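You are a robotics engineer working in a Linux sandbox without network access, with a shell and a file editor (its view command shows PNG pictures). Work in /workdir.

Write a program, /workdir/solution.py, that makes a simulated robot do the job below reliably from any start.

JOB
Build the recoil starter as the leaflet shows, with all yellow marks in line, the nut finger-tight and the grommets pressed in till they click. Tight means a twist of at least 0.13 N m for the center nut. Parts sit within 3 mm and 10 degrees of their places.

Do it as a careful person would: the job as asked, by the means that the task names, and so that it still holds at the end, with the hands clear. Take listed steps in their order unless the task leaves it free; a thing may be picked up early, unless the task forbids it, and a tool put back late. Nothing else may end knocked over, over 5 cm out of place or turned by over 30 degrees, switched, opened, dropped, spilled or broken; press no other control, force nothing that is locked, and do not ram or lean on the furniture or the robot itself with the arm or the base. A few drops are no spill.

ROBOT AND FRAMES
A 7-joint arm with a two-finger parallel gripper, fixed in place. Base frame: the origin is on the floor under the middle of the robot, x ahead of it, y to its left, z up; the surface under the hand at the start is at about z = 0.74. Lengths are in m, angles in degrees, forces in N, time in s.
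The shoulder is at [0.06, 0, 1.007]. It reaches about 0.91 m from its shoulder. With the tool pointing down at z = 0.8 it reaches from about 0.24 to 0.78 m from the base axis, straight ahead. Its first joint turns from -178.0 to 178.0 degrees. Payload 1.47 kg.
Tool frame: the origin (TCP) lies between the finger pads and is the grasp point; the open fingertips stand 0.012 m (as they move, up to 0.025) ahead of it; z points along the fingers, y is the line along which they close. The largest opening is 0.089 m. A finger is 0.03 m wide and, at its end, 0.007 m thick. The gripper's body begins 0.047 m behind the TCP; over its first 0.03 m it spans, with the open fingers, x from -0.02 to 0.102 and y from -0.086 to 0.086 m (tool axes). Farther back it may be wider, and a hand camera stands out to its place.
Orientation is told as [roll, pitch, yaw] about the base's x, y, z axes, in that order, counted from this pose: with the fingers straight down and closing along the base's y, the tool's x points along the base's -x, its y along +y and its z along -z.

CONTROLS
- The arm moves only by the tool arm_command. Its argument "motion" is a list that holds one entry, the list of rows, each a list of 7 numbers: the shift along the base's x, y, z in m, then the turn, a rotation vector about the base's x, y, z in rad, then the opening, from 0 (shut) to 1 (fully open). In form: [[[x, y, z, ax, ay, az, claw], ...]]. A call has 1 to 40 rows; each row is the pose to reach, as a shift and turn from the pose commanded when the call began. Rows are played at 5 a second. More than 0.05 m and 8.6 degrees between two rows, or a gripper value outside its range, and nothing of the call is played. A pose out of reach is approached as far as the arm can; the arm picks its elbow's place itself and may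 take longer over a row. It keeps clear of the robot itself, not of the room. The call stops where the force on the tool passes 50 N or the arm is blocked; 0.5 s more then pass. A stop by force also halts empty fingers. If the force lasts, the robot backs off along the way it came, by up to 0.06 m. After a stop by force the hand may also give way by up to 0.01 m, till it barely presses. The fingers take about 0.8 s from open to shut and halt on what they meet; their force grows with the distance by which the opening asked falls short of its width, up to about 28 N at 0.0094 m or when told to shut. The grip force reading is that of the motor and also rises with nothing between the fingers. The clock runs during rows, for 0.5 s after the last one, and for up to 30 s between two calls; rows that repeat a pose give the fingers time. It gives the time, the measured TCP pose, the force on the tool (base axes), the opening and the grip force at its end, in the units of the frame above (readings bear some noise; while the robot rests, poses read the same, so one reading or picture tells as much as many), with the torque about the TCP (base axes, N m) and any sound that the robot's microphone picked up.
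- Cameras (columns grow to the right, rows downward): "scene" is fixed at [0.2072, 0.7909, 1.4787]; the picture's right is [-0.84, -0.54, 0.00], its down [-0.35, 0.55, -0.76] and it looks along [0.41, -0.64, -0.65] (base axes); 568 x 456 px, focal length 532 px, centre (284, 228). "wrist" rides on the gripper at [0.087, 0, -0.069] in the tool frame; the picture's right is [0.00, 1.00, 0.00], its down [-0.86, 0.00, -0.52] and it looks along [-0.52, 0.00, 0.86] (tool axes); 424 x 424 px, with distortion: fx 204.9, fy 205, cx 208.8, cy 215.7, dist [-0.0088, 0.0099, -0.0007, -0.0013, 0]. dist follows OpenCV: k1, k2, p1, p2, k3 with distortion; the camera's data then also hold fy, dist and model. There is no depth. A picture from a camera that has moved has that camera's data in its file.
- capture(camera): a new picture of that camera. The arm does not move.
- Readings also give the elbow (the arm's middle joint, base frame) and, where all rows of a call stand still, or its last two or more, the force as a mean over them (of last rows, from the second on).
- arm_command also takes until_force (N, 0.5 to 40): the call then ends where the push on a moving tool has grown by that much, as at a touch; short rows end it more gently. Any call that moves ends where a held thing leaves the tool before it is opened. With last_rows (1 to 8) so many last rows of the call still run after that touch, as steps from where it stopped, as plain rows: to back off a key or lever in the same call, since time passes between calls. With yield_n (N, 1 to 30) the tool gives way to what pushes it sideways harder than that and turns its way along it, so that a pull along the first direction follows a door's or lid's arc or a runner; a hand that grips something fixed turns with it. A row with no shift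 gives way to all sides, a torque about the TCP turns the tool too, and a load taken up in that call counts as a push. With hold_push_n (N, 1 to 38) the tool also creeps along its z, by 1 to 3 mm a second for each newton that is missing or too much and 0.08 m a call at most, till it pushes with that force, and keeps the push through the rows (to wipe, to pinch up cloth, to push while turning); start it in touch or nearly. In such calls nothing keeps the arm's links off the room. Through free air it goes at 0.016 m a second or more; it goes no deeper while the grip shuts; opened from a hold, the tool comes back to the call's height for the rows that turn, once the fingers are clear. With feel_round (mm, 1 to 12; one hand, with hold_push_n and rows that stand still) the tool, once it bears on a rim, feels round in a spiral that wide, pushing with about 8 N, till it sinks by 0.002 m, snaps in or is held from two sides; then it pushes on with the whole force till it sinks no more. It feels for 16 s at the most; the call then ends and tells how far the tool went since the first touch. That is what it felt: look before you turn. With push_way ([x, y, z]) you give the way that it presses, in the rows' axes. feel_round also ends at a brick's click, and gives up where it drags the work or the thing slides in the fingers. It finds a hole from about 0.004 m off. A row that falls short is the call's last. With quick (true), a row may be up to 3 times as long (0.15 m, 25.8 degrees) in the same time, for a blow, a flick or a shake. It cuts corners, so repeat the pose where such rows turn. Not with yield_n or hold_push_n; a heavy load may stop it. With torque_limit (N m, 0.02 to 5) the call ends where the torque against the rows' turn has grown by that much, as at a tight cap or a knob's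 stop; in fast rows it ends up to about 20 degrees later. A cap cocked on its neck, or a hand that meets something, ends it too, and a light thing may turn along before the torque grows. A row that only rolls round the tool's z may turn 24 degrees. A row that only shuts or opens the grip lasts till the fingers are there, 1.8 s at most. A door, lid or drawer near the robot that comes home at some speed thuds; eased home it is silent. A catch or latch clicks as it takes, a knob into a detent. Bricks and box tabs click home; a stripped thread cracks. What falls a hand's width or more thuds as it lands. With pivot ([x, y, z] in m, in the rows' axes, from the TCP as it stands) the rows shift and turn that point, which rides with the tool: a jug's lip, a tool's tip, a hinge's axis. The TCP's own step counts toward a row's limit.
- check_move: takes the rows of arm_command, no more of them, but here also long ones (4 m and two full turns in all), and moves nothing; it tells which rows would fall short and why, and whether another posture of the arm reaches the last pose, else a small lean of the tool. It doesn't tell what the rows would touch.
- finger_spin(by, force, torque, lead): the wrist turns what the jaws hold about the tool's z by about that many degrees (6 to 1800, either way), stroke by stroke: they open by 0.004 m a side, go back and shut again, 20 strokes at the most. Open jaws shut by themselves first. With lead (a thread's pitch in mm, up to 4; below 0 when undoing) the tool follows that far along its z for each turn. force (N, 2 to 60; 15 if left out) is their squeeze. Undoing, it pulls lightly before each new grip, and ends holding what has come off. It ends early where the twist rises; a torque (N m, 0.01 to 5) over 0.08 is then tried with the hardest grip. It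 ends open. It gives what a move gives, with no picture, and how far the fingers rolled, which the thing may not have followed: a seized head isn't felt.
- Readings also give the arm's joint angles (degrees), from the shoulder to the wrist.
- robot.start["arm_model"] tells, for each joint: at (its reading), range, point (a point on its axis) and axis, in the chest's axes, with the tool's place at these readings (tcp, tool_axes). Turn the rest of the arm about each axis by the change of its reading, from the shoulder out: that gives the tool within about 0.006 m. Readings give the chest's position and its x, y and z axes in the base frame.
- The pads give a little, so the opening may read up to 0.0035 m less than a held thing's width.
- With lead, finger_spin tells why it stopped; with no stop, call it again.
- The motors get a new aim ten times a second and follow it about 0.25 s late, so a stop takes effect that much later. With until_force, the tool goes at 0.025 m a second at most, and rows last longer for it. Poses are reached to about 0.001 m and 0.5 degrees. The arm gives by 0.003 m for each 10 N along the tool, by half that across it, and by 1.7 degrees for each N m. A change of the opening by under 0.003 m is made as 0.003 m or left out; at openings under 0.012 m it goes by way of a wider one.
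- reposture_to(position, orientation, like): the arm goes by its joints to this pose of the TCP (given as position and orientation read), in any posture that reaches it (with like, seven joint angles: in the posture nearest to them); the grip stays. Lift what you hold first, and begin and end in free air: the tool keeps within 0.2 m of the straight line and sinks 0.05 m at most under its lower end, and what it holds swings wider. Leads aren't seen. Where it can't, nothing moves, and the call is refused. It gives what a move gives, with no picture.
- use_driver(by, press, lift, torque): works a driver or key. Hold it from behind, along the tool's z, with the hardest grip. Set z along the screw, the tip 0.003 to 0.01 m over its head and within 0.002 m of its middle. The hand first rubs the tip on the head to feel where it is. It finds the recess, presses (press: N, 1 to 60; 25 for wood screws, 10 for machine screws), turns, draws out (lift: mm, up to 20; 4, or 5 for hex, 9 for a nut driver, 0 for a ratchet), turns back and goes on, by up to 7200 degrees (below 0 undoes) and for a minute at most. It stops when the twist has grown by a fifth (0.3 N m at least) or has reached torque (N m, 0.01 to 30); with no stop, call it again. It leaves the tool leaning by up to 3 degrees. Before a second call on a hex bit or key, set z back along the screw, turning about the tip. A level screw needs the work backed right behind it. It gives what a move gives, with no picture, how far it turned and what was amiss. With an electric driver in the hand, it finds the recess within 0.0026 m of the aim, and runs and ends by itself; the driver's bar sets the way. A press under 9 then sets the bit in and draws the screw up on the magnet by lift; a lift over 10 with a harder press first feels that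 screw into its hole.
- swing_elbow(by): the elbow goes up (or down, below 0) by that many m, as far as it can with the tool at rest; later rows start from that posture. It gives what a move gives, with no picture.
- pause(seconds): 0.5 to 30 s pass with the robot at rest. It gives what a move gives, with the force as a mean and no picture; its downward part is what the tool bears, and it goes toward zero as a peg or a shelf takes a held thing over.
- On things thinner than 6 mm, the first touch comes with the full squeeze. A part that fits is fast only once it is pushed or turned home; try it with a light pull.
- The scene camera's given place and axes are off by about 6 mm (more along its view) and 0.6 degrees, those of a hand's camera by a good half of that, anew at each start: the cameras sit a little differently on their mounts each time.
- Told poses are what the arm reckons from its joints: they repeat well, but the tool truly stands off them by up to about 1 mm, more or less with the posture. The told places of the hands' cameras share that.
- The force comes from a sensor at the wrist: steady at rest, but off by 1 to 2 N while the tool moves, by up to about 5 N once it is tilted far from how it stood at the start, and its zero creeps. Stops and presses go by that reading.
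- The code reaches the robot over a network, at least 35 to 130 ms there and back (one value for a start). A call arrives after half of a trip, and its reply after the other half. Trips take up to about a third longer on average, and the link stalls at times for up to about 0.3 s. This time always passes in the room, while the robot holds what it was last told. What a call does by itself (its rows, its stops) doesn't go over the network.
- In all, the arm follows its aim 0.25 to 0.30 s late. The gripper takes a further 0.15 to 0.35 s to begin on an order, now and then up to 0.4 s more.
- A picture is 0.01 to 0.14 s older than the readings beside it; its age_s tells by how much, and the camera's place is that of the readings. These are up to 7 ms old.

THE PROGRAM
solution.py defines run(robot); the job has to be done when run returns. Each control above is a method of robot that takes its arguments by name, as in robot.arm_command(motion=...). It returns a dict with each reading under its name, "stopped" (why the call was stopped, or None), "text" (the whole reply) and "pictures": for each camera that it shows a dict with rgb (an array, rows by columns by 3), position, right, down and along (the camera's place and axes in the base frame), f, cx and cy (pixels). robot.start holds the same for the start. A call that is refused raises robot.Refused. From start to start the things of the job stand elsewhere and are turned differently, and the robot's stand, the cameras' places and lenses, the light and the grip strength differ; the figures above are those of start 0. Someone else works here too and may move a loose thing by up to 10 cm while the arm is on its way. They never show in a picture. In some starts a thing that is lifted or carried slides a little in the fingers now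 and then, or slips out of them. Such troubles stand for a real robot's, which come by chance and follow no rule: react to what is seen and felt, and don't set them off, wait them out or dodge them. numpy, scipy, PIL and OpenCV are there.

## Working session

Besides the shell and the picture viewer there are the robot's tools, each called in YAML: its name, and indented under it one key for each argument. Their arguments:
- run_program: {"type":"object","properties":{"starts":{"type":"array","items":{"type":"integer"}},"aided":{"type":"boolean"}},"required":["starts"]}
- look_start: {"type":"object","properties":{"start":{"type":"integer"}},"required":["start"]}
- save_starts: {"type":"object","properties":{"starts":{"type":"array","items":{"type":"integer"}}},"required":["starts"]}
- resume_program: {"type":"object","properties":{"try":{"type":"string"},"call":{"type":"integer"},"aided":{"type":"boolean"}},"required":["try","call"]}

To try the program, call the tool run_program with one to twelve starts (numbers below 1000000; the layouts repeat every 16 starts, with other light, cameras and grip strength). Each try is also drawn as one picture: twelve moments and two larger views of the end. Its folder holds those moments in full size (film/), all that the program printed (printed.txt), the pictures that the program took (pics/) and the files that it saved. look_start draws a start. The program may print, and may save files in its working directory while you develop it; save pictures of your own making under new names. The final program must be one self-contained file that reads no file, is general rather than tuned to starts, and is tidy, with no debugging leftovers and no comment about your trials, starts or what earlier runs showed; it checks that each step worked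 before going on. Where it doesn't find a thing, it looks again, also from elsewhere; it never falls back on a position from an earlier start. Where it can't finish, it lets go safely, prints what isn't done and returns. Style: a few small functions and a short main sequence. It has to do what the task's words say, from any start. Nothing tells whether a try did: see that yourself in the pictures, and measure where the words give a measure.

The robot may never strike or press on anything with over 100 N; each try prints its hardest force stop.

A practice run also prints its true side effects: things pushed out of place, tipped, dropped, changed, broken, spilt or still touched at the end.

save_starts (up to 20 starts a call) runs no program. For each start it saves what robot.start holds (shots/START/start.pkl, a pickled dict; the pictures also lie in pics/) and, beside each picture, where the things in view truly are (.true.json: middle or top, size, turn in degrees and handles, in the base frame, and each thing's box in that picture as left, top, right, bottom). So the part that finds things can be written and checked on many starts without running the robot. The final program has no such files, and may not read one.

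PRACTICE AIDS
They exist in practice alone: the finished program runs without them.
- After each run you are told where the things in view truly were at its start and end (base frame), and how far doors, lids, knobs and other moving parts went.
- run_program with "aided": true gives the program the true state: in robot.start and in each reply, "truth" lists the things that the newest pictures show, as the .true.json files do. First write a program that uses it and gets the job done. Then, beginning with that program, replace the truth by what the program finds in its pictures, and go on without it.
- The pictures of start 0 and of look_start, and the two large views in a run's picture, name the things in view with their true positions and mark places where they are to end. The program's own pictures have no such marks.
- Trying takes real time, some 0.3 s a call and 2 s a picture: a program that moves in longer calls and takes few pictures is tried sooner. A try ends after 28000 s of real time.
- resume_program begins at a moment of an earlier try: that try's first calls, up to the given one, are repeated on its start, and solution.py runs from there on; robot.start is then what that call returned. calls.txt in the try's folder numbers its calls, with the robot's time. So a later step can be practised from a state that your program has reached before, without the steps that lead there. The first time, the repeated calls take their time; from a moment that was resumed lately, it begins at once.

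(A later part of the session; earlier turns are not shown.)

```bash
cd /workdir && ls && ls runs | tail -20 && ls runs/030_start171 && cat runs/030_start171/printed.txt && wc -l runs/030_start171/calls.txt
```

```text
dev
pics
runs
shots
solution.py
start0
029_start152
029_start153
029_start154
029_start160
029_start161
029_start162
029_start163
029_start176
030_start160
030_start171
030_start172
030_start173
030_start174
030_start175
030_start177
030_start178
030_start179
030_start180
030_start181
030_start192
calls.txt
film
film.png
pics
printed.txt
solution.py
copper washer: the arm stopped in row 3: the force on the tool passed its limit at 55 N (the readings are from after the stop); the commanded pose is now the measured one
The recoil starter is built.
405 runs/030_start171/calls.txt
```

```bash
cd /workdir && cmp solution.py dev/v6/solution_tidy.py && echo same; sed -n 1,420p solution.py
```

```text
same
"""Build the recoil starter, guided by the wrist camera and the force sensor."""
from contextlib import suppress
from dataclasses import dataclass, replace
from functools import cached_property

import cv2
import numpy as np
from scipy.optimize import least_squares
from scipy.spatial.transform import Rotation

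MM = 0.001
UP = np.array([0.0, 0.0, 1.0])


class Trouble(Exception):
    """A step that could not be done."""


# ---------------------------------------------------------------- frames

def turn(axis, degrees):
    return Rotation.from_euler(axis, degrees, degrees=True).as_matrix()


def frame(position, rotation=np.eye(3)):
    pose = np.eye(4)
    pose[:3, :3], pose[:3, 3] = rotation, position
    return pose


def level(position, yaw=0.0):
    return frame(position, turn("z", yaw))


def raised(pose, height):
    return frame(height * UP) @ pose


def nudged(pose, step):
    """The pose shifted by step[:3] and turned about its own origin by step[3:]."""
    return frame(pose[:3, 3] + step[:3], Rotation.from_rotvec(step[3:]).as_matrix() @ pose[:3, :3])


def step_between(a, b):
    return np.r_[b[:3, 3] - a[:3, 3], Rotation.from_matrix(b[:3, :3] @ a[:3, :3].T).as_rotvec()]


def apply(pose, points):
    return points @ pose[:3, :3].T + pose[:3, 3]


def yaw_of(pose):
    return np.degrees(np.arctan2(pose[1, 0], pose[0, 0]))


def tilt_of(pose):
    return angle_between(pose[:3, 2], UP)


def wrap(degrees):
    return (degrees + 180) % 360 - 180


def turned(pose, yaws):
    return [pose @ level([0, 0, 0], yaw) for yaw in yaws]


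def square(radius, pitch=MM):
    """Level shifts that fill a square."""
    steps = np.arange(-round(radius / pitch), round(radius / pitch) + 1) * pitch
    return np.stack(np.meshgrid(steps, steps, 0), axis=-1).reshape(-1, 3)


def cube(radius, pitch):
    return np.concatenate([square(radius, pitch) + z * UP for z in np.arange(-radius, radius + pitch / 2, pitch)])


def angle_between(a, b):
    return np.degrees(np.arctan2(np.linalg.norm(np.cross(a, b)), a @ b))


def gap(a, b):
    """Level distance between two poses."""
    return np.linalg.norm(a[:2, 3] - b[:2, 3])


# ---------------------------------------------------------------- shapes of the parts
# A shape is a table of edge points. Each row has five vectors: the point, the edge's direction, the normal
# of the face on its left, that of a face which has to be turned away for the edge to show, and the tone by
# which the first face differs from what lies beside it. Sizes are given in mm, from the foot of a part's
# bore, with x toward its mark.

ALWAYS, FAR, NEAR = range(3)    # where an edge shows from above
ANY, LIGHT, DARK = (0, 0, 0), (0.6, 0.6, 0.6), (-0.6, -0.6, -0.6)
YELLOW, BLUE, SLOT = (0.4, 0.4, -0.8), (-0.7, 0, 0.7), (-1, 0, 0)


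def edge(points, normals, z, tone, side):
    points, normals = np.c_[points, np.full(len(points), z)] * MM, np.c_[normals, np.zeros(len(points))]
    faces = {ALWAYS: (UP, 0), FAR: (UP, normals), NEAR: (normals, -UP)}[side]
    return np.stack(np.broadcast_arrays(points, np.cross(UP, normals), *faces, tone), axis=1)


def ring(radius, z, tone=ANY, side=ALWAYS, at=(0, 0), arc=(0, 360)):
    count = int(np.clip(radius * 4, 20, 90) * (arc[1] - arc[0]) / 360)
    angles = np.radians(np.linspace(*arc, count, endpoint=False))
    normals = np.c_[np.cos(angles), np.sin(angles)]
    return edge(at + radius * normals, normals, z, tone, side)


def path(corners, z, tone=ANY, side=ALWAYS, pitch=1.2):
    """Straight edges that run counterclockwise round the inside."""
    pieces = []
    for a, b in zip(np.array(corners[:-1], float), np.array(corners[1:], float)):
        length = np.linalg.norm(b - a)
        count = max(1, int((length - 1.5) / pitch))
        along = (b - a) / length
        points = (a + b) / 2 + np.outer(np.arange(count) - (count - 1) / 2, along) * pitch
        pieces.append(edge(points, np.tile([along[1], -along[0]], (count, 1)), z, tone, side))
    return np.vstack(pieces)


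def circle(radius, arc=(0, 360), sides=24):
    return [(radius * np.cos(a), radius * np.sin(a)) for a in np.radians(np.linspace(*arc, sides + 1))]


def prism(corners, low, high, tone=ANY):
    """The outline, from any side, of an upright prism with these corners, the last of which is the first again."""
    runs = np.diff(np.c_[corners, np.zeros(len(corners))], axis=0)
    walls = np.cross(runs / np.linalg.norm(runs, axis=1, keepdims=True), UP)
    uprights = [[np.r_[corner, z] * MM, UP, left, right, tone] for z in np.arange(low + 1, high, 1.5)
                for corner, left, right in zip(corners, np.roll(walls, 1, axis=0), walls)]
    edges = np.vstack([path(corners, high, tone, FAR), path(corners, low, tone, NEAR), uprights])
    return np.vstack([edges, edges[:, [0, 1, 3, 2, 4]] * np.c_[[1, -1, 1, 1, 1]]])


def rotated(shape, rotation):
    return np.hstack([shape[:, :4] @ rotation.T, shape[:, 4:]])


def spun(shape, angles):
    return np.vstack([rotated(shape, turn("z", angle)) for angle in angles])


def underside(shape):
    return rotated(shape, turn("x", 180))


FLOOR, RIM, STUD_TOP = 11 * MM, 24.8 * MM, 62 * MM
EAR_RADIUS, PIN_RADIUS = 92.4 * MM, 44 * MM
EAR_ANGLES, PIN_ANGLES = (60, 180, 300), (0, 120, 240)
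SLOTS = spun(path([(47.3, -1.1), (68.2, -1.1), (68.2, 1.1), (47.3, 1.1), (47.3, -1.1)], 0, SLOT, pitch=6),
             range(6, 360, 12))
EAR_HOLES = spun(ring(5.1, 24.8, at=(92.4, 0)), EAR_ANGLES)
TOOTH = [(23.3, -4.6), (29.4, -7.8), (28.2, -0.3), (23.1, 4.6)]
TAB = [(29, -5), (37.5, -5), (37.5, 5), (29, 5)]
HEXAGON = circle(9.8, sides=6)
FIXTURE = np.vstack([    # points on the tops of the rim, the post, the lugs, the ears, the clamps and the base board
    np.vstack([ring(76.5, 24.8), ring(8, 24.8, at=(84, 0)), ring(8, 50), ring(4, 62), ring(7, 7, at=(33.5, 0)),
               spun(np.vstack([ring(12, 24.8, at=(x, 0)) for x in (86, 93)]), EAR_ANGLES),
               spun(path([(72, -8), (102, -8), (102, 8), (72, 8), (72, -8)], 39, pitch=4), (120, 240))])[:, 0],
    square(0.102, 6 * MM) + [-9 * MM, 0, -3.5 * MM]])


# Colours are ranges of brightness, redness and blueness, as logarithms relative to the table top.
RED, AZURE = [(-2, 0.65, -0.45), (1, 3, 0.3)], [(-1.2, -2, 0.3), (1, -0.15, 2)]
GOLD, COPPER = [(-1.6, 0, -2.5), (0.7, 0.42, -0.58)], [(-1.3, 0.4, -1.2), (0.7, 0.85, -0.36)]
BLACK, CHARCOAL = [(-4, -0.3, -0.7), (-0.5, 0.45, 0.3)], [(-4, -0.2, -0.2), (-0.4, 0.15, 0.2)]
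WHITE, STEEL = [(0.22, -0.15, -0.2), (2, 0.1, 0.1)], [(-0.1, -0.2, -0.16), (2, 0.12, 0.15)]
SHADE, GREY = [(-4, -3, -3), (-0.55, 3, 3)], [(-4, -0.22, -0.3), (4, 0.22, 0.3)]


@dataclass(eq=False)
class Part:
    name: str
    shape: np.ndarray       # its edges when it stands upright
    body: np.ndarray        # its edges from any side
    looks: list             # rings seen from above: inner and outer radius, colour, whether it has that colour
    height: float           # of its top face
    width: float = 0        # where it is held
    tips: float = 0         # height of the fingertips over its foot when it is held
    period: float = 0       # turn after which it looks the same; 0 for round parts
    two_sided: bool = False
    leeway: float = 3 * MM  # by which the opening may fall short of the width

    @property
    def middle(self):
        return (self.body[:, 0].min(axis=0) + self.body[:, 0].max(axis=0)) / 2

    @property
    def radius(self):
        return np.ptp(self.body[:, 0], axis=0).max() / 2

    def overturned(self, pose):
        return pose @ frame(self.height * UP, turn("x", 180))


CASSETTE_FACE = np.vstack([ring(25.4, 12.3, DARK), ring(10.5, 12.3, LIGHT), ring(8.4, 12.3)])
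PULLEY_FACE = np.vstack([
    ring(62.6, 13.4, LIGHT), ring(22.7, 24.3), ring(8.4, 24.4, DARK), ring(3.6, 24.4, DARK, at=(15.7, 0)),
    path([(53, -5.4), (61.8, 0), (53, 5.4), (53, -5.4)], 13.4, YELLOW, pitch=0.8)])
RETAINER_FACE = np.vstack([ring(43.9, 1.2), ring(14.5, 9.8), ring(4.3, 9.8, DARK)])

HOUSING = Part(
    "housing", np.vstack([SLOTS, EAR_HOLES, ring(75, 24.8, side=NEAR)]), None,
    [(12, 74, RED, True), (104, 120, RED, False)], 12 * MM)
CASSETTE = Part(
    "spring cassette", np.vstack([ring(28, 11.7, side=FAR), CASSETTE_FACE, path(TAB, 8, YELLOW, pitch=0.6)]),
    np.vstack([prism(circle(28, sides=48), 0, 12), prism(TAB + TAB[:1], 0, 7.5, YELLOW), CASSETTE_FACE, ring(28, 12),
               prism(np.add(circle(1.8, sides=6), (15.7, 0)), 12, 20),
               underside(ring(8.4, 0)), underside(ring(28, 0))]),
    [(0, 23, CHARCOAL, True), (32, 40, CHARCOAL, False)], 12.3 * MM, 56 * MM, 2.5 * MM, 360)
PULLEY = Part(
    "rope pulley", PULLEY_FACE, np.vstack([prism(circle(62.6, sides=72), 0, 13.4, LIGHT), PULLEY_FACE]),
    [(26, 54, WHITE, True), (0, 6, WHITE, False), (68, 76, WHITE, False)], 24.4 * MM, 45.4 * MM, 15.2 * MM, 360)
PAWL = Part(
    "starter pawl", np.vstack([
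        path([(5.7, -4.6), TOOTH[0]], 10.1, BLUE), path(TOOTH, 10.1, BLUE, FAR), path(TOOTH, 0, BLUE, NEAR),
        path([TOOTH[-1], (5.7, 4.6)], 10.1, BLUE), ring(7.3, 10.1, BLUE, FAR, arc=(48, 320)),
        ring(7.3, 0, BLUE, NEAR, arc=(48, 320)), ring(3.15, 10.1, DARK)]),
    np.vstack([prism(TOOTH + circle(7.3, (39, 321), 16) + TOOTH[:1], 0, 10.1, BLUE), ring(3.15, 10.1, DARK),
               underside(ring(3.15, 0, DARK))]),
    [(4, 6.5, AZURE, True), (0, 2, SHADE, True)], 10.1 * MM, 14.6 * MM, 4.5 * MM, 360)
SPRING = Part(
    "friction spring", np.vstack([ring(10.9, 8, DARK, FAR), ring(10.9, 0.8, DARK, NEAR)]),
    prism(circle(10.9), 0.5, 8.5, DARK),
    [(7.5, 10, BLACK, True), (0, 5.5, BLACK, False), (2.6, 4, WHITE, False), (13, 17, BLACK, False)],
    9 * MM, 22 * MM, 1.5 * MM, two_sided=True)
RETAINER = Part(
    "pawl retainer", RETAINER_FACE, np.vstack([prism(circle(43.9, sides=72), 0, 1.2), RETAINER_FACE]),
    [(7, 41, GOLD, True), (47, 54, GOLD, False)], 10 * MM, 29 * MM, 3 * MM)
WASHER = Part(
    "copper washer", np.vstack([ring(11, 2), ring(4.3, 2)]), np.vstack([prism(circle(11), 0, 2), ring(4.3, 2)]),
    [(5, 8.5, COPPER, True), (13, 17, COPPER, False)], 2 * MM, 22 * MM, -3.5 * MM, two_sided=True)
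NUT = Part(
    "center nut", np.vstack([path(HEXAGON, 11.5), ring(4.3, 11.5, DARK)]),
    np.vstack([prism(HEXAGON, 0, 11.5), ring(4.3, 11.5, DARK), underside(ring(4.3, 0, DARK))]),
    [(5.3, 7.5, STEEL, True), (0, 2.7, SHADE, True), (11.5, 15, WHITE, False)],
    12 * MM, 17 * MM, 3 * MM, 60, two_sided=True)
GROMMET = Part(
    "mounting grommet", np.vstack([
        ring(9.45, 16.7, DARK, FAR), ring(9.45, 8.2, DARK, NEAR), ring(4.3, 18.4, LIGHT), ring(2.55, 18.4, DARK)]),
    np.vstack([prism(circle(9.45), 7.5, 17, DARK), prism(circle(4.8), 0, 7, DARK), ring(4.3, 18.4, LIGHT)]),
    [(5.5, 8, BLACK, True), (2.6, 4, STEEL, True), (12, 16, BLACK, False)], 18.4 * MM, 19 * MM, 10 * MM)


# ---------------------------------------------------------------- pictures

CAMERA = frame([0.087, 0, -0.069], turn("y", -31.18) @ turn("z", 90))
FLAT, UPRIGHT, ANY_WAY = (0, 1, 5), (0, 1, 2, 5), range(6)    # the directions in which a fit may move a pose


def reach_of_tips(width):
    """How far the fingertips stand ahead of the TCP at this opening."""
    return np.interp(width / MM, [18, 26, 35, 49, 62, 76, 89], [25.2, 25.1, 24.6, 23, 20.6, 17.1, 12.4]) * MM


class View:
    """A picture with the place that it was taken from."""

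    def __init__(self, picture):
        self.image = picture["rgb"].astype(np.float32)
        self.focal = np.array([picture["f"], picture.get("fy", picture["f"])])
        self.centre = np.array([picture["cx"], picture["cy"]])
        self.dist = picture.get("dist", np.zeros(5))
        axes = np.column_stack([picture["right"], picture["down"], picture["along"]])
        self.camera = frame(picture["position"], Rotation.from_matrix(axes).as_matrix())
        self.clear = np.pad(np.ones_like(self.image[6:, 6:, 0], np.uint8), 3)
        smooth = cv2.GaussianBlur(self.image, (0, 0), 0.8)
        self.slopes = [cv2.Sobel(smooth, -1, *d, scale=-0.125) for d in ((1, 0), (0, 1))]
        grey = cv2.GaussianBlur(np.log(self.image.mean(axis=2) + 8), (0, 0), 0.8)
        self.edges = np.hypot(cv2.Sobel(grey, -1, 1, 0), cv2.Sobel(grey, -1, 0, 1)) / 8

    def mount(self, tool, mount, width):
        """Put the camera at its true place on the tool, and blank out the gripper."""
        self.tool, self.camera, self.width = tool, tool @ mount, width
        self.clear[3:-3, 3:-3] = 1
        pad = [(-0.7, -0.5), (8, -0.5), (-0.7, 40), (12, 30)]
        linkage = [(0, 35), (12, 28), (45, 45), (0, 55), (70, 62)]
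        for outline in (pad, linkage):
            for side in (1, -1):
                corners = [(x, side * (width / 2 + y * MM), reach_of_tips(width) - z * MM)
                           for x in (-0.0155, 0.0155) for y, z in outline]
                pixels = self.project(apply(tool, np.array(corners)))
                cv2.fillConvexPoly(self.clear, cv2.convexHull(np.rint(pixels).astype(np.int32)), 0)
        self.clear[int(self.project(apply(tool, np.array([0.026, 0, -0.044])))[1]):] = 0
        return self

    def project(self, points, camera=None):
        camera = self.camera if camera is None else camera
        q = (points - camera[:3, 3]) @ camera[:3, :3]
        depth = np.maximum(q[..., 2], 1e-3)
        x, y = q[..., 0] / depth, q[..., 1] / depth
        k1, k2, p1, p2 = self.dist[:4]
        r = x * x + y * y
        k = 1 + k1 * r + k2 * r * r
        bent = [x * k + 2 * p1 * x * y + p2 * (r + 2 * x * x), y * k + p1 * (r + 2 * y * y) + 2 * p2 * x * y]
        return self.centre + self.focal * np.stack(bent, -1)

    def sample(self, pixels, image=None, mode=cv2.INTER_CUBIC):
        pixels = np.atleast_2d(pixels).astype(np.float32)
        pixels = pixels[None] if pixels.ndim == 2 else pixels
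        return cv2.remap(self.image if image is None else image, pixels, None, mode)

    def sees(self, pixels):
        return self.sample(pixels, self.clear, cv2.INTER_NEAREST).reshape(pixels.shape[:-1]) > 0

    @cached_property
    def table(self):
        """The colour of the table top, which is the commonest grey."""
        colours = self.image[self.clear > 0]
        return np.median(colours[colours.min(axis=1) >= 0.65 * colours.max(axis=1)], axis=0)

    def tints(self, pixels):
        """Brightness, redness and blueness relative to the table top."""
        logs = np.log((self.sample(pixels).clip(0) + 8) / (self.table + 8))
        return np.dstack([logs.mean(axis=2), logs[..., 0] - logs[..., 1], logs[..., 2] - logs[..., 1]])

    def clutter(self, points, coloured=0.0):
        """How much shows at each point: the strength of edges, and so much more where it is not grey."""
        pixels = self.project(points)
        return np.hypot(self.sample(pixels, self.edges), coloured * (1 - likeness(self.tints(pixels), GREY)))[0]

    def ground(self, z):
        """A square grid of points at height z that spans the picture, and the grid's pitch."""
        distance = (z - self.camera[2, 3]) / self.camera[2, 2]
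        middle, pitch = self.camera[:3, 3] + distance * self.camera[:3, 2], 0.75 * distance / self.focal[0]
        return middle + square(320 * pitch, pitch).reshape(641, 641, 3), pitch


def shown_edges(shape, pose, view):
    """The shape's edge points that the view shows, with their pixels and their normals there."""
    sight = apply(np.linalg.inv(pose), view.camera[:3, 3]) - shape[:, 0]
    shape = shape[(np.sum(sight * shape[:, 2], axis=1) > 0) & (np.sum(sight * shape[:, 3], axis=1) <= 0)]
    pixels = view.project(apply(pose, shape[:, 0]))
    along = view.project(apply(pose, shape[:, 0] + 0.1 * MM * shape[:, 1])) - pixels
    across = np.c_[-along[:, 1], along[:, 0]] / np.linalg.norm(along, axis=1, keepdims=True)
    keep = view.sees(pixels) & view.sees(pixels + across) & view.sees(pixels - across)
    return shape[keep], pixels[keep], across[keep]


def trace(shape, pose, view, span):
    """Find each shown edge point in the picture, within span pixels of where it should be."""
    shape, pixels, across = shown_edges(shape, pose, view)
    if len(shape) == 0:
        return shape[:, 0], pixels, across, np.zeros(0)
    offsets = np.arange(-span - 0.75, span + 0.76, 0.25)
    lines = pixels[:, None] + offsets[:, None] * across[:, None]
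    sideways = 0.6 * across[:, None, ::-1] * [1, -1]
    profiles = sum(view.sample(lines + k * sideways) for k in (-1, 0, 1)) / 3
    drops, offsets = profiles[:, :-4] - profiles[:, 4:], offsets[2:-2]
    tones = shape[:, None, 4]
    strength = np.where(tones.any(axis=2), np.sum(drops * tones, axis=2), np.linalg.norm(drops, axis=2))
    before, middle, after = strength[:, :-2], strength[:, 1:-1], strength[:, 2:]
    crests = middle * (middle > before) * (middle >= after) * np.exp(-(offsets[1:-1] / span) ** 2)
    best = (np.arange(len(shape)), crests.argmax(axis=1))
    a, b, c = before[best], middle[best], after[best]
    found = offsets[1:-1][best[1]] + 0.125 * (a - c) / np.minimum(a - 2 * b + c, -1e-6)
    weight = np.clip((b - 3) / 12, 0, 1) * (crests[best] > 0)
    return shape[:, 0], pixels + np.clip(found, -span, span)[:, None] * across, across, weight


def misses(traced, pose, view, camera=None):
    points, pixels, across, _ = traced
    return np.sum((view.project(apply(pose, points), camera) - pixels) * across, axis=1)


def fit(shape, pose, views, free, spans=(3, 2, 1.5, 1.5)):
    """Move the pose, in its free directions, till the shape's edges lie on those in the pictures.
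    Returns the pose and the share of the edge points that agree with it."""
    unit = np.eye(6)[list(free)] * np.r_[[MM] * 3, [np.radians(2)] * 3]
    for span in spans:
        traces = [trace(shape, pose, view, span) for view in views]
        weight = np.concatenate([t[3] for t in traces])
        if np.count_nonzero(weight) < 12:
            return pose, 0.0

        def errors(x):
            moved = nudged(pose, x @ unit)
            return np.concatenate([misses(t, moved, v) for t, v in zip(traces, views)])

        x = np.zeros(len(unit))
        miss = errors(x)
        slope = np.reshape([errors(0.01 * e) - miss for e in np.eye(len(unit))], (-1, len(miss))).T / 0.01
        for _ in range(8):
            trust = weight / (1 + ((miss + slope @ x) / (0.2 * span)) ** 2)
            x = np.linalg.solve(slope.T * trust @ slope + 0.02 * np.eye(len(x)), -slope.T * trust @ miss)
        pose = nudged(pose, x @ unit)
    return pose, float(np.mean(weight * (np.abs(miss + slope @ x) < 0.6)))


def score(shape, pose, views):
    """The share of the edge points that agree with the pose as it is."""
    return fit(shape, pose, views, (), (1.5,))[1]


def support(shape, pose, views):
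    """That share for each picture, where the pose may give a little, as the arm's readings are not exact."""
    return [fit(shape, pose, [view], FLAT, (1.5, 1.5))[1] for view in views]


def agreement(shape, pose, shifts, view):
    """How well the shape's edges suit the picture, for each of the shifts of its pose."""
    shown, _, across = shown_edges(shape, pose, view)
    if len(shown) < 12:
        return np.zeros(len(shifts))
    pixels, tones = view.project(apply(pose, shown[:, 0]) + shifts[:, None]), shown[:, 4]
    drops = sum(view.sample(pixels, s, cv2.INTER_LINEAR) * across[:, k, None] for k, s in enumerate(view.slopes))
    strength = np.where(tones.any(axis=1), np.sum(drops * tones, axis=2), np.linalg.norm(drops, axis=2))
    return np.mean(np.tanh(strength / 15), axis=1)


def ranked(shape, poses, shifts, views):
    """The poses, each with its best shift, in the order in which they suit the pictures."""
    scores = np.array([sum(agreement(shape, pose, shifts, view) for view in views) for pose in poses])
    return [frame(shifts[scores[k].argmax()]) @ poses[k] for k in np.argsort(-scores.max(axis=1))]


def match(shape, poses, shifts, view):
    return ranked(shape, poses, shifts, [view])[0]
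```

```bash
cd /workdir && sed -n 420,900p solution.py
```

```text
    return ranked(shape, poses, shifts, [view])[0]


def best_turn(shape, period, pose, shifts, views):
    """The pose, turned about the part's own axis as it suits the pictures best."""
    return ranked(shape, turned(pose, range(0, period or 1, 3)), shifts, views)[0]


def likeness(tints, colour):
    low, high = np.float32(colour)
    return np.clip(np.minimum(tints - low, high - tints) / np.float32([0.3, 0.1, 0.1]) + 0.5, 0, 1).min(axis=2)


def band(inner, outer):
    """A filter that takes the mean over a ring, with radii in pixels."""
    size = int(outer) + 1
    radius = np.hypot(*np.mgrid[-size:size + 1, -size:size + 1])
    weights = np.clip(np.minimum(radius - (inner or -1), outer - radius) + 0.5, 0, 1)
    return np.float32(weights / weights.sum())


def peaks(scores, points, least, apart, most):
    """The best scores with their points, no two of them nearer than apart."""
    found = []
    while scores.max() > least and len(found) < most:
        point = points.reshape(-1, 3)[scores.argmax()]
        found.append((float(scores.max()), point))
        scores = scores * (np.linalg.norm((points - point)[..., :2], axis=-1) >= apart)
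    return found


def ring_scores(looks, view, z):
    """How well the colours round each point of a grid at height z suit the looks."""
    grid, pitch = view.ground(z)
    pixels = view.project(grid)
    tints, seen = view.tints(pixels), view.sees(pixels).astype(np.float32)
    scores = np.ones_like(seen)
    for inner, outer, colour, wanted in looks:
        mean = band(inner * MM / pitch, outer * MM / pitch)
        suits = likeness(tints, colour) if wanted else 1 - likeness(tints, colour)
        scores *= cv2.filter2D(suits * seen, -1, mean) / np.maximum(cv2.filter2D(seen, -1, mean), 0.7)
    return scores, grid


def spots(part, view, z):
    """Where the picture has the colours of a part that stands at height z, as scores and positions."""
    scores, grid = ring_scores(part.looks, view, z + part.height)
    return peaks(scores, grid - part.height * UP, 0.35, 1.5 * max(part.looks[0][1], 8) * MM, 7)


# ---------------------------------------------------------------- the arm

SHOULDER = np.array([0.06, 0, 1.007])
DOWN = np.diag([-1.0, 1.0, -1.0])
WIDEST = 0.0888
LOOKING_DOWN = 31


def pointing(yaw, tilt=0.0):
    """The tool's axes with the camera standing out toward yaw and the fingers leaning that way."""
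    return turn("z", yaw) @ turn("y", -tilt) @ turn("x", 180)


def bearing(position):
    return np.degrees(np.arctan2(position[1] - SHOULDER[1], position[0] - SHOULDER[0]))


def reachable(pose, stretch=0.638):
    axis = pose[:3, 2]
    wrist = pose[:3, 3] - 0.247 * axis - SHOULDER
    aside = np.linalg.norm(np.cross(wrist, axis)) - 0.076
    return (np.linalg.norm(wrist[:2]) > 0.18 and np.hypot(wrist @ axis, aside) < stretch
            and abs(wrap(yaw_of(pose) - bearing(pose[:3, 3]))) < 155)


def between(a, b, step):
    """Poses from a to b on a way round the shoulder, with the wrist turning so that it keeps off its stop."""
    sides = np.array([bearing(p[:3, 3]) for p in (a, b)])
    yaws = sides + wrap(np.array([yaw_of(a), yaw_of(b)]) - sides)
    near, far = (turn("z", -side) @ (p[:3, 3] - SHOULDER) for side, p in zip(sides, (a, b)))
    first, last = (turn("z", -yaw) @ p[:3, :3] for yaw, p in zip(yaws, (a, b)))
    lean = Rotation.from_matrix(last @ first.T).as_rotvec()
    length = np.hypot(np.linalg.norm(far - near), max(near[0], far[0]) * np.radians(np.ptp(sides)))
    count = max(1, length / step, np.hypot(np.ptp(yaws), np.degrees(np.linalg.norm(lean))) / 7.5)
    return [frame(SHOULDER + turn("z", sides @ [1 - k, k]) @ (near + k * (far - near)),
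                  turn("z", yaws @ [1 - k, k]) @ Rotation.from_rotvec(k * lean).as_matrix() @ first)
            for k in np.linspace(0, 1, int(np.ceil(count)) + 1)[1:]]


def viewpoint(target, distance, yaw, tilt):
    """The tool's pose from which the camera has the target in its middle."""
    camera = frame([0, 0, 0], pointing(yaw, tilt)) @ CAMERA
    return frame(target - distance * camera[:3, 2] - camera[:3, 3], pointing(yaw, tilt))


def overhead(target, distance=0.2, aside=0, tilt=LOOKING_DOWN):
    """The viewpoint in reach that comes nearest to the tilt, or None if the target is too far."""
    tilts = sorted(range(1, 54, 2), key=lambda other: abs(other - tilt))
    poses = (viewpoint(target, distance, bearing(target) + aside, other) for other in tilts)
    return next((pose for pose in poses if reachable(pose) and reachable(raised(pose, 0.03))), None)


class Hand:
    """Moves the tool to poses in the base frame and takes pictures from it."""

    def __init__(self, robot):
        self.robot, self.claw, self.mount = robot, 1.0, CAMERA
        self.latched = False    # whether a click was heard, and no pop since
        self.note(robot.start)

    def note(self, reply):
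        self.reply, self.width, heard = reply, reply["grip_width"], str(reply.get("heard"))
        self.latched = (self.latched or "snap" in heard or "click" in heard) and "pop" not in heard
        self.aim = self.pose = frame(reply["position"], turn("xyz", reply["orientation"]) @ DOWN)
        return reply

    def at(self, pose):
        error = step_between(pose, self.pose)
        return np.linalg.norm(error[:3]) < 2 * MM and np.linalg.norm(error[3:]) < 0.03

    def play(self, poses, **options):
        """Pass through the poses. Tells whether that went without a stop."""
        rows = [[*map(float, step_between(self.aim, pose)), self.claw] for pose in poses]
        stopped = self.note(self.robot.arm_command(motion=[rows], **options))["stopped"]
        if not stopped and self.at(poses[-1]):
            self.aim = nudged(poses[-1], 0.35 * step_between(poses[-1], self.pose))
        return not stopped

    def move(self, *goals, step=0.035, **options):
        """Go through the goals. Tells whether that went without a stop."""
        poses = [self.aim]
        for goal in goals:
            poses += between(poses[-1], goal, step)
        poses = poses[1:] + [poses[-1]] * 2
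        while poses:
            turns = np.cumsum([np.linalg.norm(step_between(a, b)[3:]) for a, b in zip([self.aim] + poses, poses)])
            count = min(40, int(np.sum(turns < 2.9)))
            if not self.play(poses[:count], **options):
                return False
            poses = poses[count:]
        return True

    def go(self, *goals, **options):
        """A move through free air, which has to arrive."""
        for route in (goals, goals[-1:], goals[-1:]):
            if not self.move(*route, **options):
                raise Trouble(f"the arm {self.reply['stopped']}")
            if self.at(goals[-1]):
                return
        raise Trouble("the arm fell short of its goal")

    def travel(self, goal, height, step=0.035):
        """Go up to the height, across, and down to the goal."""
        self.go(*[raised(p, height - p[2, 3]) for p in (self.aim, goal) if p[2, 3] < height - MM], goal, step=step)

    def rise(self, height):
        """Go straight up to the height, as far as the arm can."""
        self.move(raised(self.aim, max(0, height - self.aim[2, 3])))

    def feel(self, goal, force=5, step=0.005):
        """Go slowly toward the goal till something is touched. Tells whether the way was free."""
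        return self.move(goal, step=step, until_force=force)

    def press(self, force, **options):
        """Push straight down with this force."""
        self.play([self.aim] * 8, hold_push_n=force, push_way=[0, 0, -1], **options)

    def open_to(self, width):
        self.claw = float(np.clip(width / WIDEST, 0, 1))
        self.play([self.aim] * 3)

    def crooked(self):
        angles = self.reply["joint angles"]
        return abs(angles[2]) > 35 or abs(angles[4]) > 60

    def reposture(self, position):
        """Point down at the position with the elbow up and the wrist in the middle of its range, if the arm can."""
        side = bearing(position)
        with suppress(self.robot.Refused):
            self.note(self.robot.reposture_to(position=position.tolist(), orientation=[0, 0, wrap(side + 180)],
                                              like=[side, 30, 0, 95, 0, 65, 0]))

    def look(self):
        view = View(self.robot.capture(camera="wrist")["pictures"]["wrist"])
        return view.mount(frame(self.pose[:3, 3], view.camera[:3, :3] @ CAMERA[:3, :3].T), self.mount, self.width)


# ---------------------------------------------------------------- finding things

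TABLE = 0.74
CLEAR = TABLE + FLOOR + STUD_TOP + 0.037    # height of the TCP at which the empty hand passes over everything
HIGH = CLEAR + 0.07
LEANING = 6     # tilt from which a part counts as not level
SURE = 0.65     # share of found edges that leaves no doubt about a part


def on_table(side, radius):
    """The point of the table top at this bearing and distance from the shoulder."""
    return SHOULDER * [1, 1, 0] + turn("z", side) @ [radius, 0, TABLE]


def sweep(hand, side, again=0):
    """Pictures of the table from above, round the bearing side; from other places each time again."""
    offsets, radius = [((24, 0, -24, -48), 0.56), ((-40, -12, 12, 40), 0.5), ((60, 30, 5, -25, -60), 0.58)][again % 3]
    hand.claw = 1.0
    for offset in offsets:
        hand.travel(viewpoint(on_table(side + offset, radius), 0.31, side + offset, LOOKING_DOWN + 3), CLEAR, step=0.04)
        yield hand.look()


def spot_housing(hand):
    """The rough middle of the housing, from the scene camera or else from a search with the hand."""
    def candidates(view):
        return [spot for spot in spots(HOUSING, view, TABLE + FLOOR) if spot[0] > 0.5 and overhead(spot[1]) is not None]

    found = candidates(View(hand.robot.start["pictures"]["scene"]))
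    hand.reposture(max(found, key=lambda spot: spot[0])[1] * [1, 1, 0] + HIGH * UP if found else hand.pose[:3, 3])
    if not found:
        found = [spot for again in (0, 2) for view in sweep(hand, 0, again) for spot in candidates(view)]
    if not found:
        raise Trouble("the housing was not found")
    return max(found, key=lambda spot: spot[0])[1]


def sight_housing(view):
    """The housing's pose in a picture from above, with x toward its yellow lugs."""
    found = spots(HOUSING, view, TABLE + FLOOR)
    if not found:
        raise Trouble("the housing was not found from above")
    grid, _ = view.ground(TABLE + FLOOR)
    pixels = view.project(grid)
    red = likeness(view.tints(pixels), RED) * (np.linalg.norm(grid - found[0][1], axis=2) < 0.11)
    middle = np.tensordot(red, grid, 2) / red.sum()
    yellow = (view.sample(pixels) @ [0, 1, -1]) * (np.linalg.norm(grid - middle, axis=2) < 0.055)
    lugs = np.mean(grid[yellow > 0.6 * yellow.max()], axis=0)
    guesses = [turned(level(middle + dz * MM * UP), range(0, 12, 2)) for dz in range(-30, 31, 10)]
    fits = [fit(SLOTS, match(SLOTS, guess, square(0.018, 1.5 * MM), view), [view], UPRIGHT) for guess in guesses]
    pose = max(fits, key=lambda f: f[1])[0]
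    toward = apply(np.linalg.inv(pose), lugs)
    slots = round(np.degrees(np.arctan2(toward[1], toward[0])) / 12) + np.array([-1, 0, 1])
    return max((fit(HOUSING.shape, p, [view], UPRIGHT) for p in turned(pose, 12 * slots)), key=lambda f: f[1])[0]


def calibrate(hand, middle):
    """Look at the housing from all round, to learn both its pose and the camera's place on the hand."""
    target, side = middle + RIM * UP, bearing(middle)
    hand.go(overhead(target, 0.24))
    view = hand.look()
    housing = sight_housing(view)
    along = view.camera[:3, 2] * (middle[2] - housing[2, 3]) / view.camera[2, 2]
    hand.mount, housing = np.linalg.inv(view.tool) @ frame(along) @ view.camera, frame(along) @ housing
    views = [view.mount(view.tool, hand.mount, view.width)]
    for yaw, tilt, distance in [(0, 55, 0.2), (-45, 20, 0.19), (-100, 0, 0.18), (0, 0, 0.18), (100, 0, 0.18),
                                (45, 20, 0.19)]:
        hand.go(viewpoint(housing[:3, 3] + RIM * UP, distance, side + yaw, tilt))
        views.append(hand.look())
    views += sweep(hand, side)    # pictures from aside tell a turn of the housing from one of the camera
    guesses = [match(HOUSING.shape, turned(housing, (-2, 0, 2)), square(0.014), view) for view in views]
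    fits = [fit(HOUSING.shape, guess, [view], UPRIGHT) for guess, view in zip(guesses, views)]
    traces = [(trace(HOUSING.shape, pose, view, 1.5), view) for view, (pose, share) in zip(views, fits) if share > 0.5]
    if len(traces) < 5:
        raise Trouble("the housing could not be measured")

    def solution(x):
        return hand.mount @ nudged(np.eye(4), x[:6]), nudged(housing, np.r_[x[6:9], 0, 0, x[9]])

    def errors(x):
        mount, pose = solution(x)
        return np.concatenate([misses(t, pose, view, view.tool @ mount) * t[3] for t, view in traces])

    hand.mount, housing = solution(least_squares(errors, np.zeros(10), loss="cauchy", f_scale=0.4, x_scale=MM).x)
    return housing


def sightings(part, view):
    """The parts of this kind that a picture from above shows, as scores and poses."""
    found = []
    for score, position in spots(part, view, TABLE + 5 * MM):
        pose = match(part.shape, [level(position)], square(0.007), view)
        pose = best_turn(part.shape, part.period, pose, square(MM), [view])
        fitted, share = fit(part.shape, pose, [view], UPRIGHT)
        plausible = -0.025 < fitted[2, 3] - pose[2, 3] < 0.06
        found.append((score * share, fitted) if plausible else (score * share / 2, pose))
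    return found


def triangulate(part, pose, views):
    """The part's pose from a picture from above, where it was seen at pose, and from slanting ones after it."""
    ray = views[0].camera[:3, 3] - pose[:3, 3]
    shifts = np.concatenate([square(MM) + k * MM * ray / ray[2] for k in range(-24, 25)])
    pose, share = fit(part.shape, match(part.shape, [pose], shifts, views[-1]), views, UPRIGHT)
    leans = [nudged(pose, np.r_[0, 0, 0, turn("z", yaw)[0] * 0.35]) for yaw in range(0, 360, 60)]
    leaning, better = max((fit(part.shape, p, views, ANY_WAY) for p in [pose] + leans), key=lambda f: f[1])
    if tilt_of(leaning) > LEANING and better > share + 0.1:
        pose = leaning
    if min(support(part.shape, pose, views)) < 0.35 or pose[2, 3] < TABLE - 4 * MM:
        raise Trouble(f"the {part.name} is not where it was seen")
    if part is PAWL:
        upright, overturned = (np.mean(support(part.body, p, views)) for p in (pose, part.overturned(pose)))
        if overturned > upright:
            raise Trouble(f"the {part.name} lies upside down")
    return pose


def changes(part, before, after):
    """Where something of the part's size has come or gone between two sweeps, as scores and positions."""
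    pitch, near, middle = 1.5 * MM, np.ones((3, 3)), np.mean([view.camera[:3, 3] for view in after], axis=0)
    grid = (middle * [1, 1, 0] + square(360 * pitch, pitch)).reshape(721, 721, 3)
    heights, scores = TABLE + np.arange(5, 66, 6) * MM, []
    for z in heights:
        change, count = np.zeros((2, 721, 721), np.float32)
        for views in zip(before, after):
            pixels = [np.float32(view.project(grid + z * UP)) for view in views]
            old, new = (view.tints(p) for view, p in zip(views, pixels))
            seen = views[0].sees(pixels[0]) & views[1].sees(pixels[1])
            excess = np.maximum(new - cv2.dilate(old, near), cv2.erode(old, near) - new).max(axis=2)
            change, count = change + seen * np.clip((excess - 0.07) / 0.15, 0, 1), count + seen
        scores.append(cv2.filter2D(change / np.maximum(count, 1.5), -1, band(0, part.radius / pitch)))
    grid[..., 2] = heights[np.argmax(scores, axis=0)]
    return peaks(np.max(scores, axis=0), grid, 0.08, part.radius + 0.008, 9)


def examine(hand, part, position):
    """Look from several sides at a part that may lie in any way. Gives its pose, the share of its edges
    that were found and the picture from above."""
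    hand.claw, views = 1.0, []
    for aside, tilt in [(0, LOOKING_DOWN), (-60, 0), (0, 0), (60, 0)]:
        if (pose := overhead(position, 0.2, aside, tilt)) is not None:
            hand.travel(pose, CLEAR)
            views.append(hand.look())
    pose, share = tumbled(part, position, views)
    if share < SURE:
        pose, share = max((pose, share), tumbled(part, apply(pose, part.middle), views), key=lambda f: f[1])
    return pose, share, views[0]


def tumbled(part, position, views):
    """The pose on or near the position, at any attitude, that suits the pictures best, and its share of found edges."""
    body = part.body - np.outer([1, 0, 0, 0, 0], part.middle)
    spins = range(0, part.period, 30) if part in (PAWL, NUT) else [0]
    tilts = np.degrees(np.arccos(np.linspace(0.99, 0.6 if part in (PULLEY, RETAINER) else -0.99, 100)))
    attitudes = [turn("zyz", [spin, tilt, 137.5 * k]) for k, tilt in enumerate(tilts) for spin in spins]
    poses = [frame(position + lift * UP, axes) for axes in attitudes
             for lift in np.arange(0, max(MM, np.max(body[:, 0] @ -axes[2]) - 5 * MM), 0.016)]
    guesses = ranked(body[::len(body) // 120], poses, cube(7 * MM + part.radius / 8, 2 * MM), views)[:40]
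    pose = max((fit(body, guess, views, ANY_WAY) for guess in guesses), key=lambda f: f[1])[0] @ frame(-part.middle)
    if part.period:
        pose = orient(part, pose, views)
    pose, share = fit(part.body, pose, views, ANY_WAY)
    return part.overturned(pose) if part.two_sided and tilt_of(pose) > 90 else pose, share


def orient(part, pose, views):
    """The pose, turned and overturned so that the part's coloured edges suit the pictures; in doubt, upright."""
    marks = part.body if part is NUT else part.body[np.ptp(part.body[:, 4], axis=1) > 0]
    sides = [pose] if part is PULLEY else [pose, part.overturned(pose)]
    fits = [fit(part.body, best_turn(marks, part.period, side, square(0), views), views, ANY_WAY) for side in sides]
    return max(fits, key=lambda f: f[1] + score(marks, f[0], views) + 0.06 * f[0][2, 2])[0]


class Bench:
    """What is known of the table: the housing, the parts built into it, and pictures of the rest."""

    def __init__(self, hand):
        self.hand, self.built = hand, []
        self.housing = calibrate(hand, spot_housing(hand))
        self.views, self.visited = [], []
        self.before = []    # the survey from when the present kind of part had its first turn

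    def survey(self, again=0):
        self.straighten()
        self.views, self.visited = list(sweep(self.hand, bearing(self.housing[:3, 3]), again)), []
        return self.views

    def begin(self, part):
        """Survey the table for a part whose turn has come."""
        self.survey()
        if not any(seat.part is part for seat in self.built):
            self.before = self.views

    def straighten(self):
        """Undo the drift of the arm's posture, high over the housing."""
        if self.hand.crooked():
            position = self.housing[:3, 3] * [1, 1, 0] + HIGH * UP
            self.hand.rise(HIGH)
            self.hand.move(frame(position, pointing(bearing(position))))
            self.hand.reposture(position)

    def built_in(self, part, pose):
        return any(gap(pose, seat.pose) < 8 * MM for seat in self.built if seat.part is part)

    def loose(self, part, view, least):
        """The sightings of this kind of part that score well enough, are in reach and are not built in."""
        return [(score, pose) for score, pose in sightings(part, view)
                if score > least and overhead(pose[:3, 3]) is not None and not self.built_in(part, pose)]

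    def inspect(self, part, guess):
        """Look down on the guess, and follow the part if it lies aside. Gives its pose and the picture."""
        self.hand.claw = 1.0
        for _ in range(3):
            if (lookout := overhead(guess[:3, 3] * [1, 1, 0] + (TABLE + 0.015) * UP)) is None:
                return None
            self.hand.travel(lookout, CLEAR, step=0.04)
            view = self.hand.look()
            found = self.loose(part, view, 0.3)
            if not found:
                return None
            pose = max(found, key=lambda seen: seen[0] - 2 * gap(seen[1], guess))[1]
            if gap(pose, guess) < 0.03:
                return pose, view
            guess = pose
        return None

    def find(self, part, hint=None):
        """A loose part of this kind, looked for at the hint, then where the surveys show one."""
        found = hint is not None and self.inspect(part, hint)
        for again in range(4):
            if again and not found:
                self.survey(again - 1)
            seen = [] if found else [seen for view in self.views for seen in self.loose(part, view, 0.15)]
            for _, guess in sorted(seen, key=lambda seen: -seen[0]):
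                if not found and all(gap(guess, place) > 0.025 for kind, place in self.visited if kind is part):
                    found = self.inspect(part, guess)
                    self.visited.append((part, found[0] if found else guess))
            if found:
                return found
        raise Trouble(f"no loose {part.name} was found")

    def leads(self, part, hint):
        """Where a part may lie after a mishap: at the hint, or where the table has changed."""
        known = [apply(seat.pose, part.middle) for seat in self.built if seat.part is part]
        found = changes(part, self.before, self.survey())
        last = [] if hint is None else [apply(hint, part.middle)]
        places = [place for _, place in found if all(np.linalg.norm(place - other) > 8 * MM for other in known + last)]
        return [place for place in last + places[:5 + len(known)] if overhead(place) is not None]

    def find_stray(self, part, hint):
        """A part in any attitude, but none of its untouched fellows. Gives its pose and a picture, or None."""
        fellows = [pose for view in self.before for _, pose in self.loose(part, view, 0.3)
                   if hint is None or gap(pose, hint) > 8 * MM]
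        best, found = 0.45, None
        for place in self.leads(part, hint):
            pose, share, view = examine(self.hand, part, place)
            self.straighten()
            untouched = tilt_of(pose) < 15 and any(gap(pose, fellow) < 8 * MM for fellow in fellows)
            if share > best and not untouched and not self.built_in(part, pose):
                best, found = share, (pose, view)
            if best >= SURE:
                break
        return found

    def obstacles(self):
        """Points on the housing and on what is built into it."""
        return np.vstack([apply(self.housing, FIXTURE)] + [apply(s.pose, s.part.body[:, 0]) for s in self.built])

    def free_spot(self):
        """The barest place on the table among those where the hand can lean far both ways."""
        def mess(side, radius, size):
            points = on_table(side, radius) + square(size, 2 * MM)
            seen = [np.where(view.sees(view.project(points)), view.clutter(points, 0.1), -1) for view in self.views]
            return np.mean(np.minimum(np.max(seen, axis=0) ** 2, 0.04))

        return on_table(min(range(-40, 46, 5), key=lambda side: mess(side, 0.53, 0.11) + mess(side, 0.51, 0.03)), 0.51)


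# ---------------------------------------------------------------- taking a part

PLAY = 5 * MM       # room between each open finger and the part
HOVER = 0.03
CORNER = 11 * MM    # from the middle of a fingertip to where its corner holds


@dataclass
class Seat:
    part: Part
    place: np.ndarray           # where the part belongs
    entry: float                # height over that at which it meets its post, pin or hole
    slack: float = 4.5 * MM     # height from which it may be let go
    carrier: "Seat" = None      # the seat of the turning part that this seat is on
    seen: np.ndarray = None     # where the part was last seen
```

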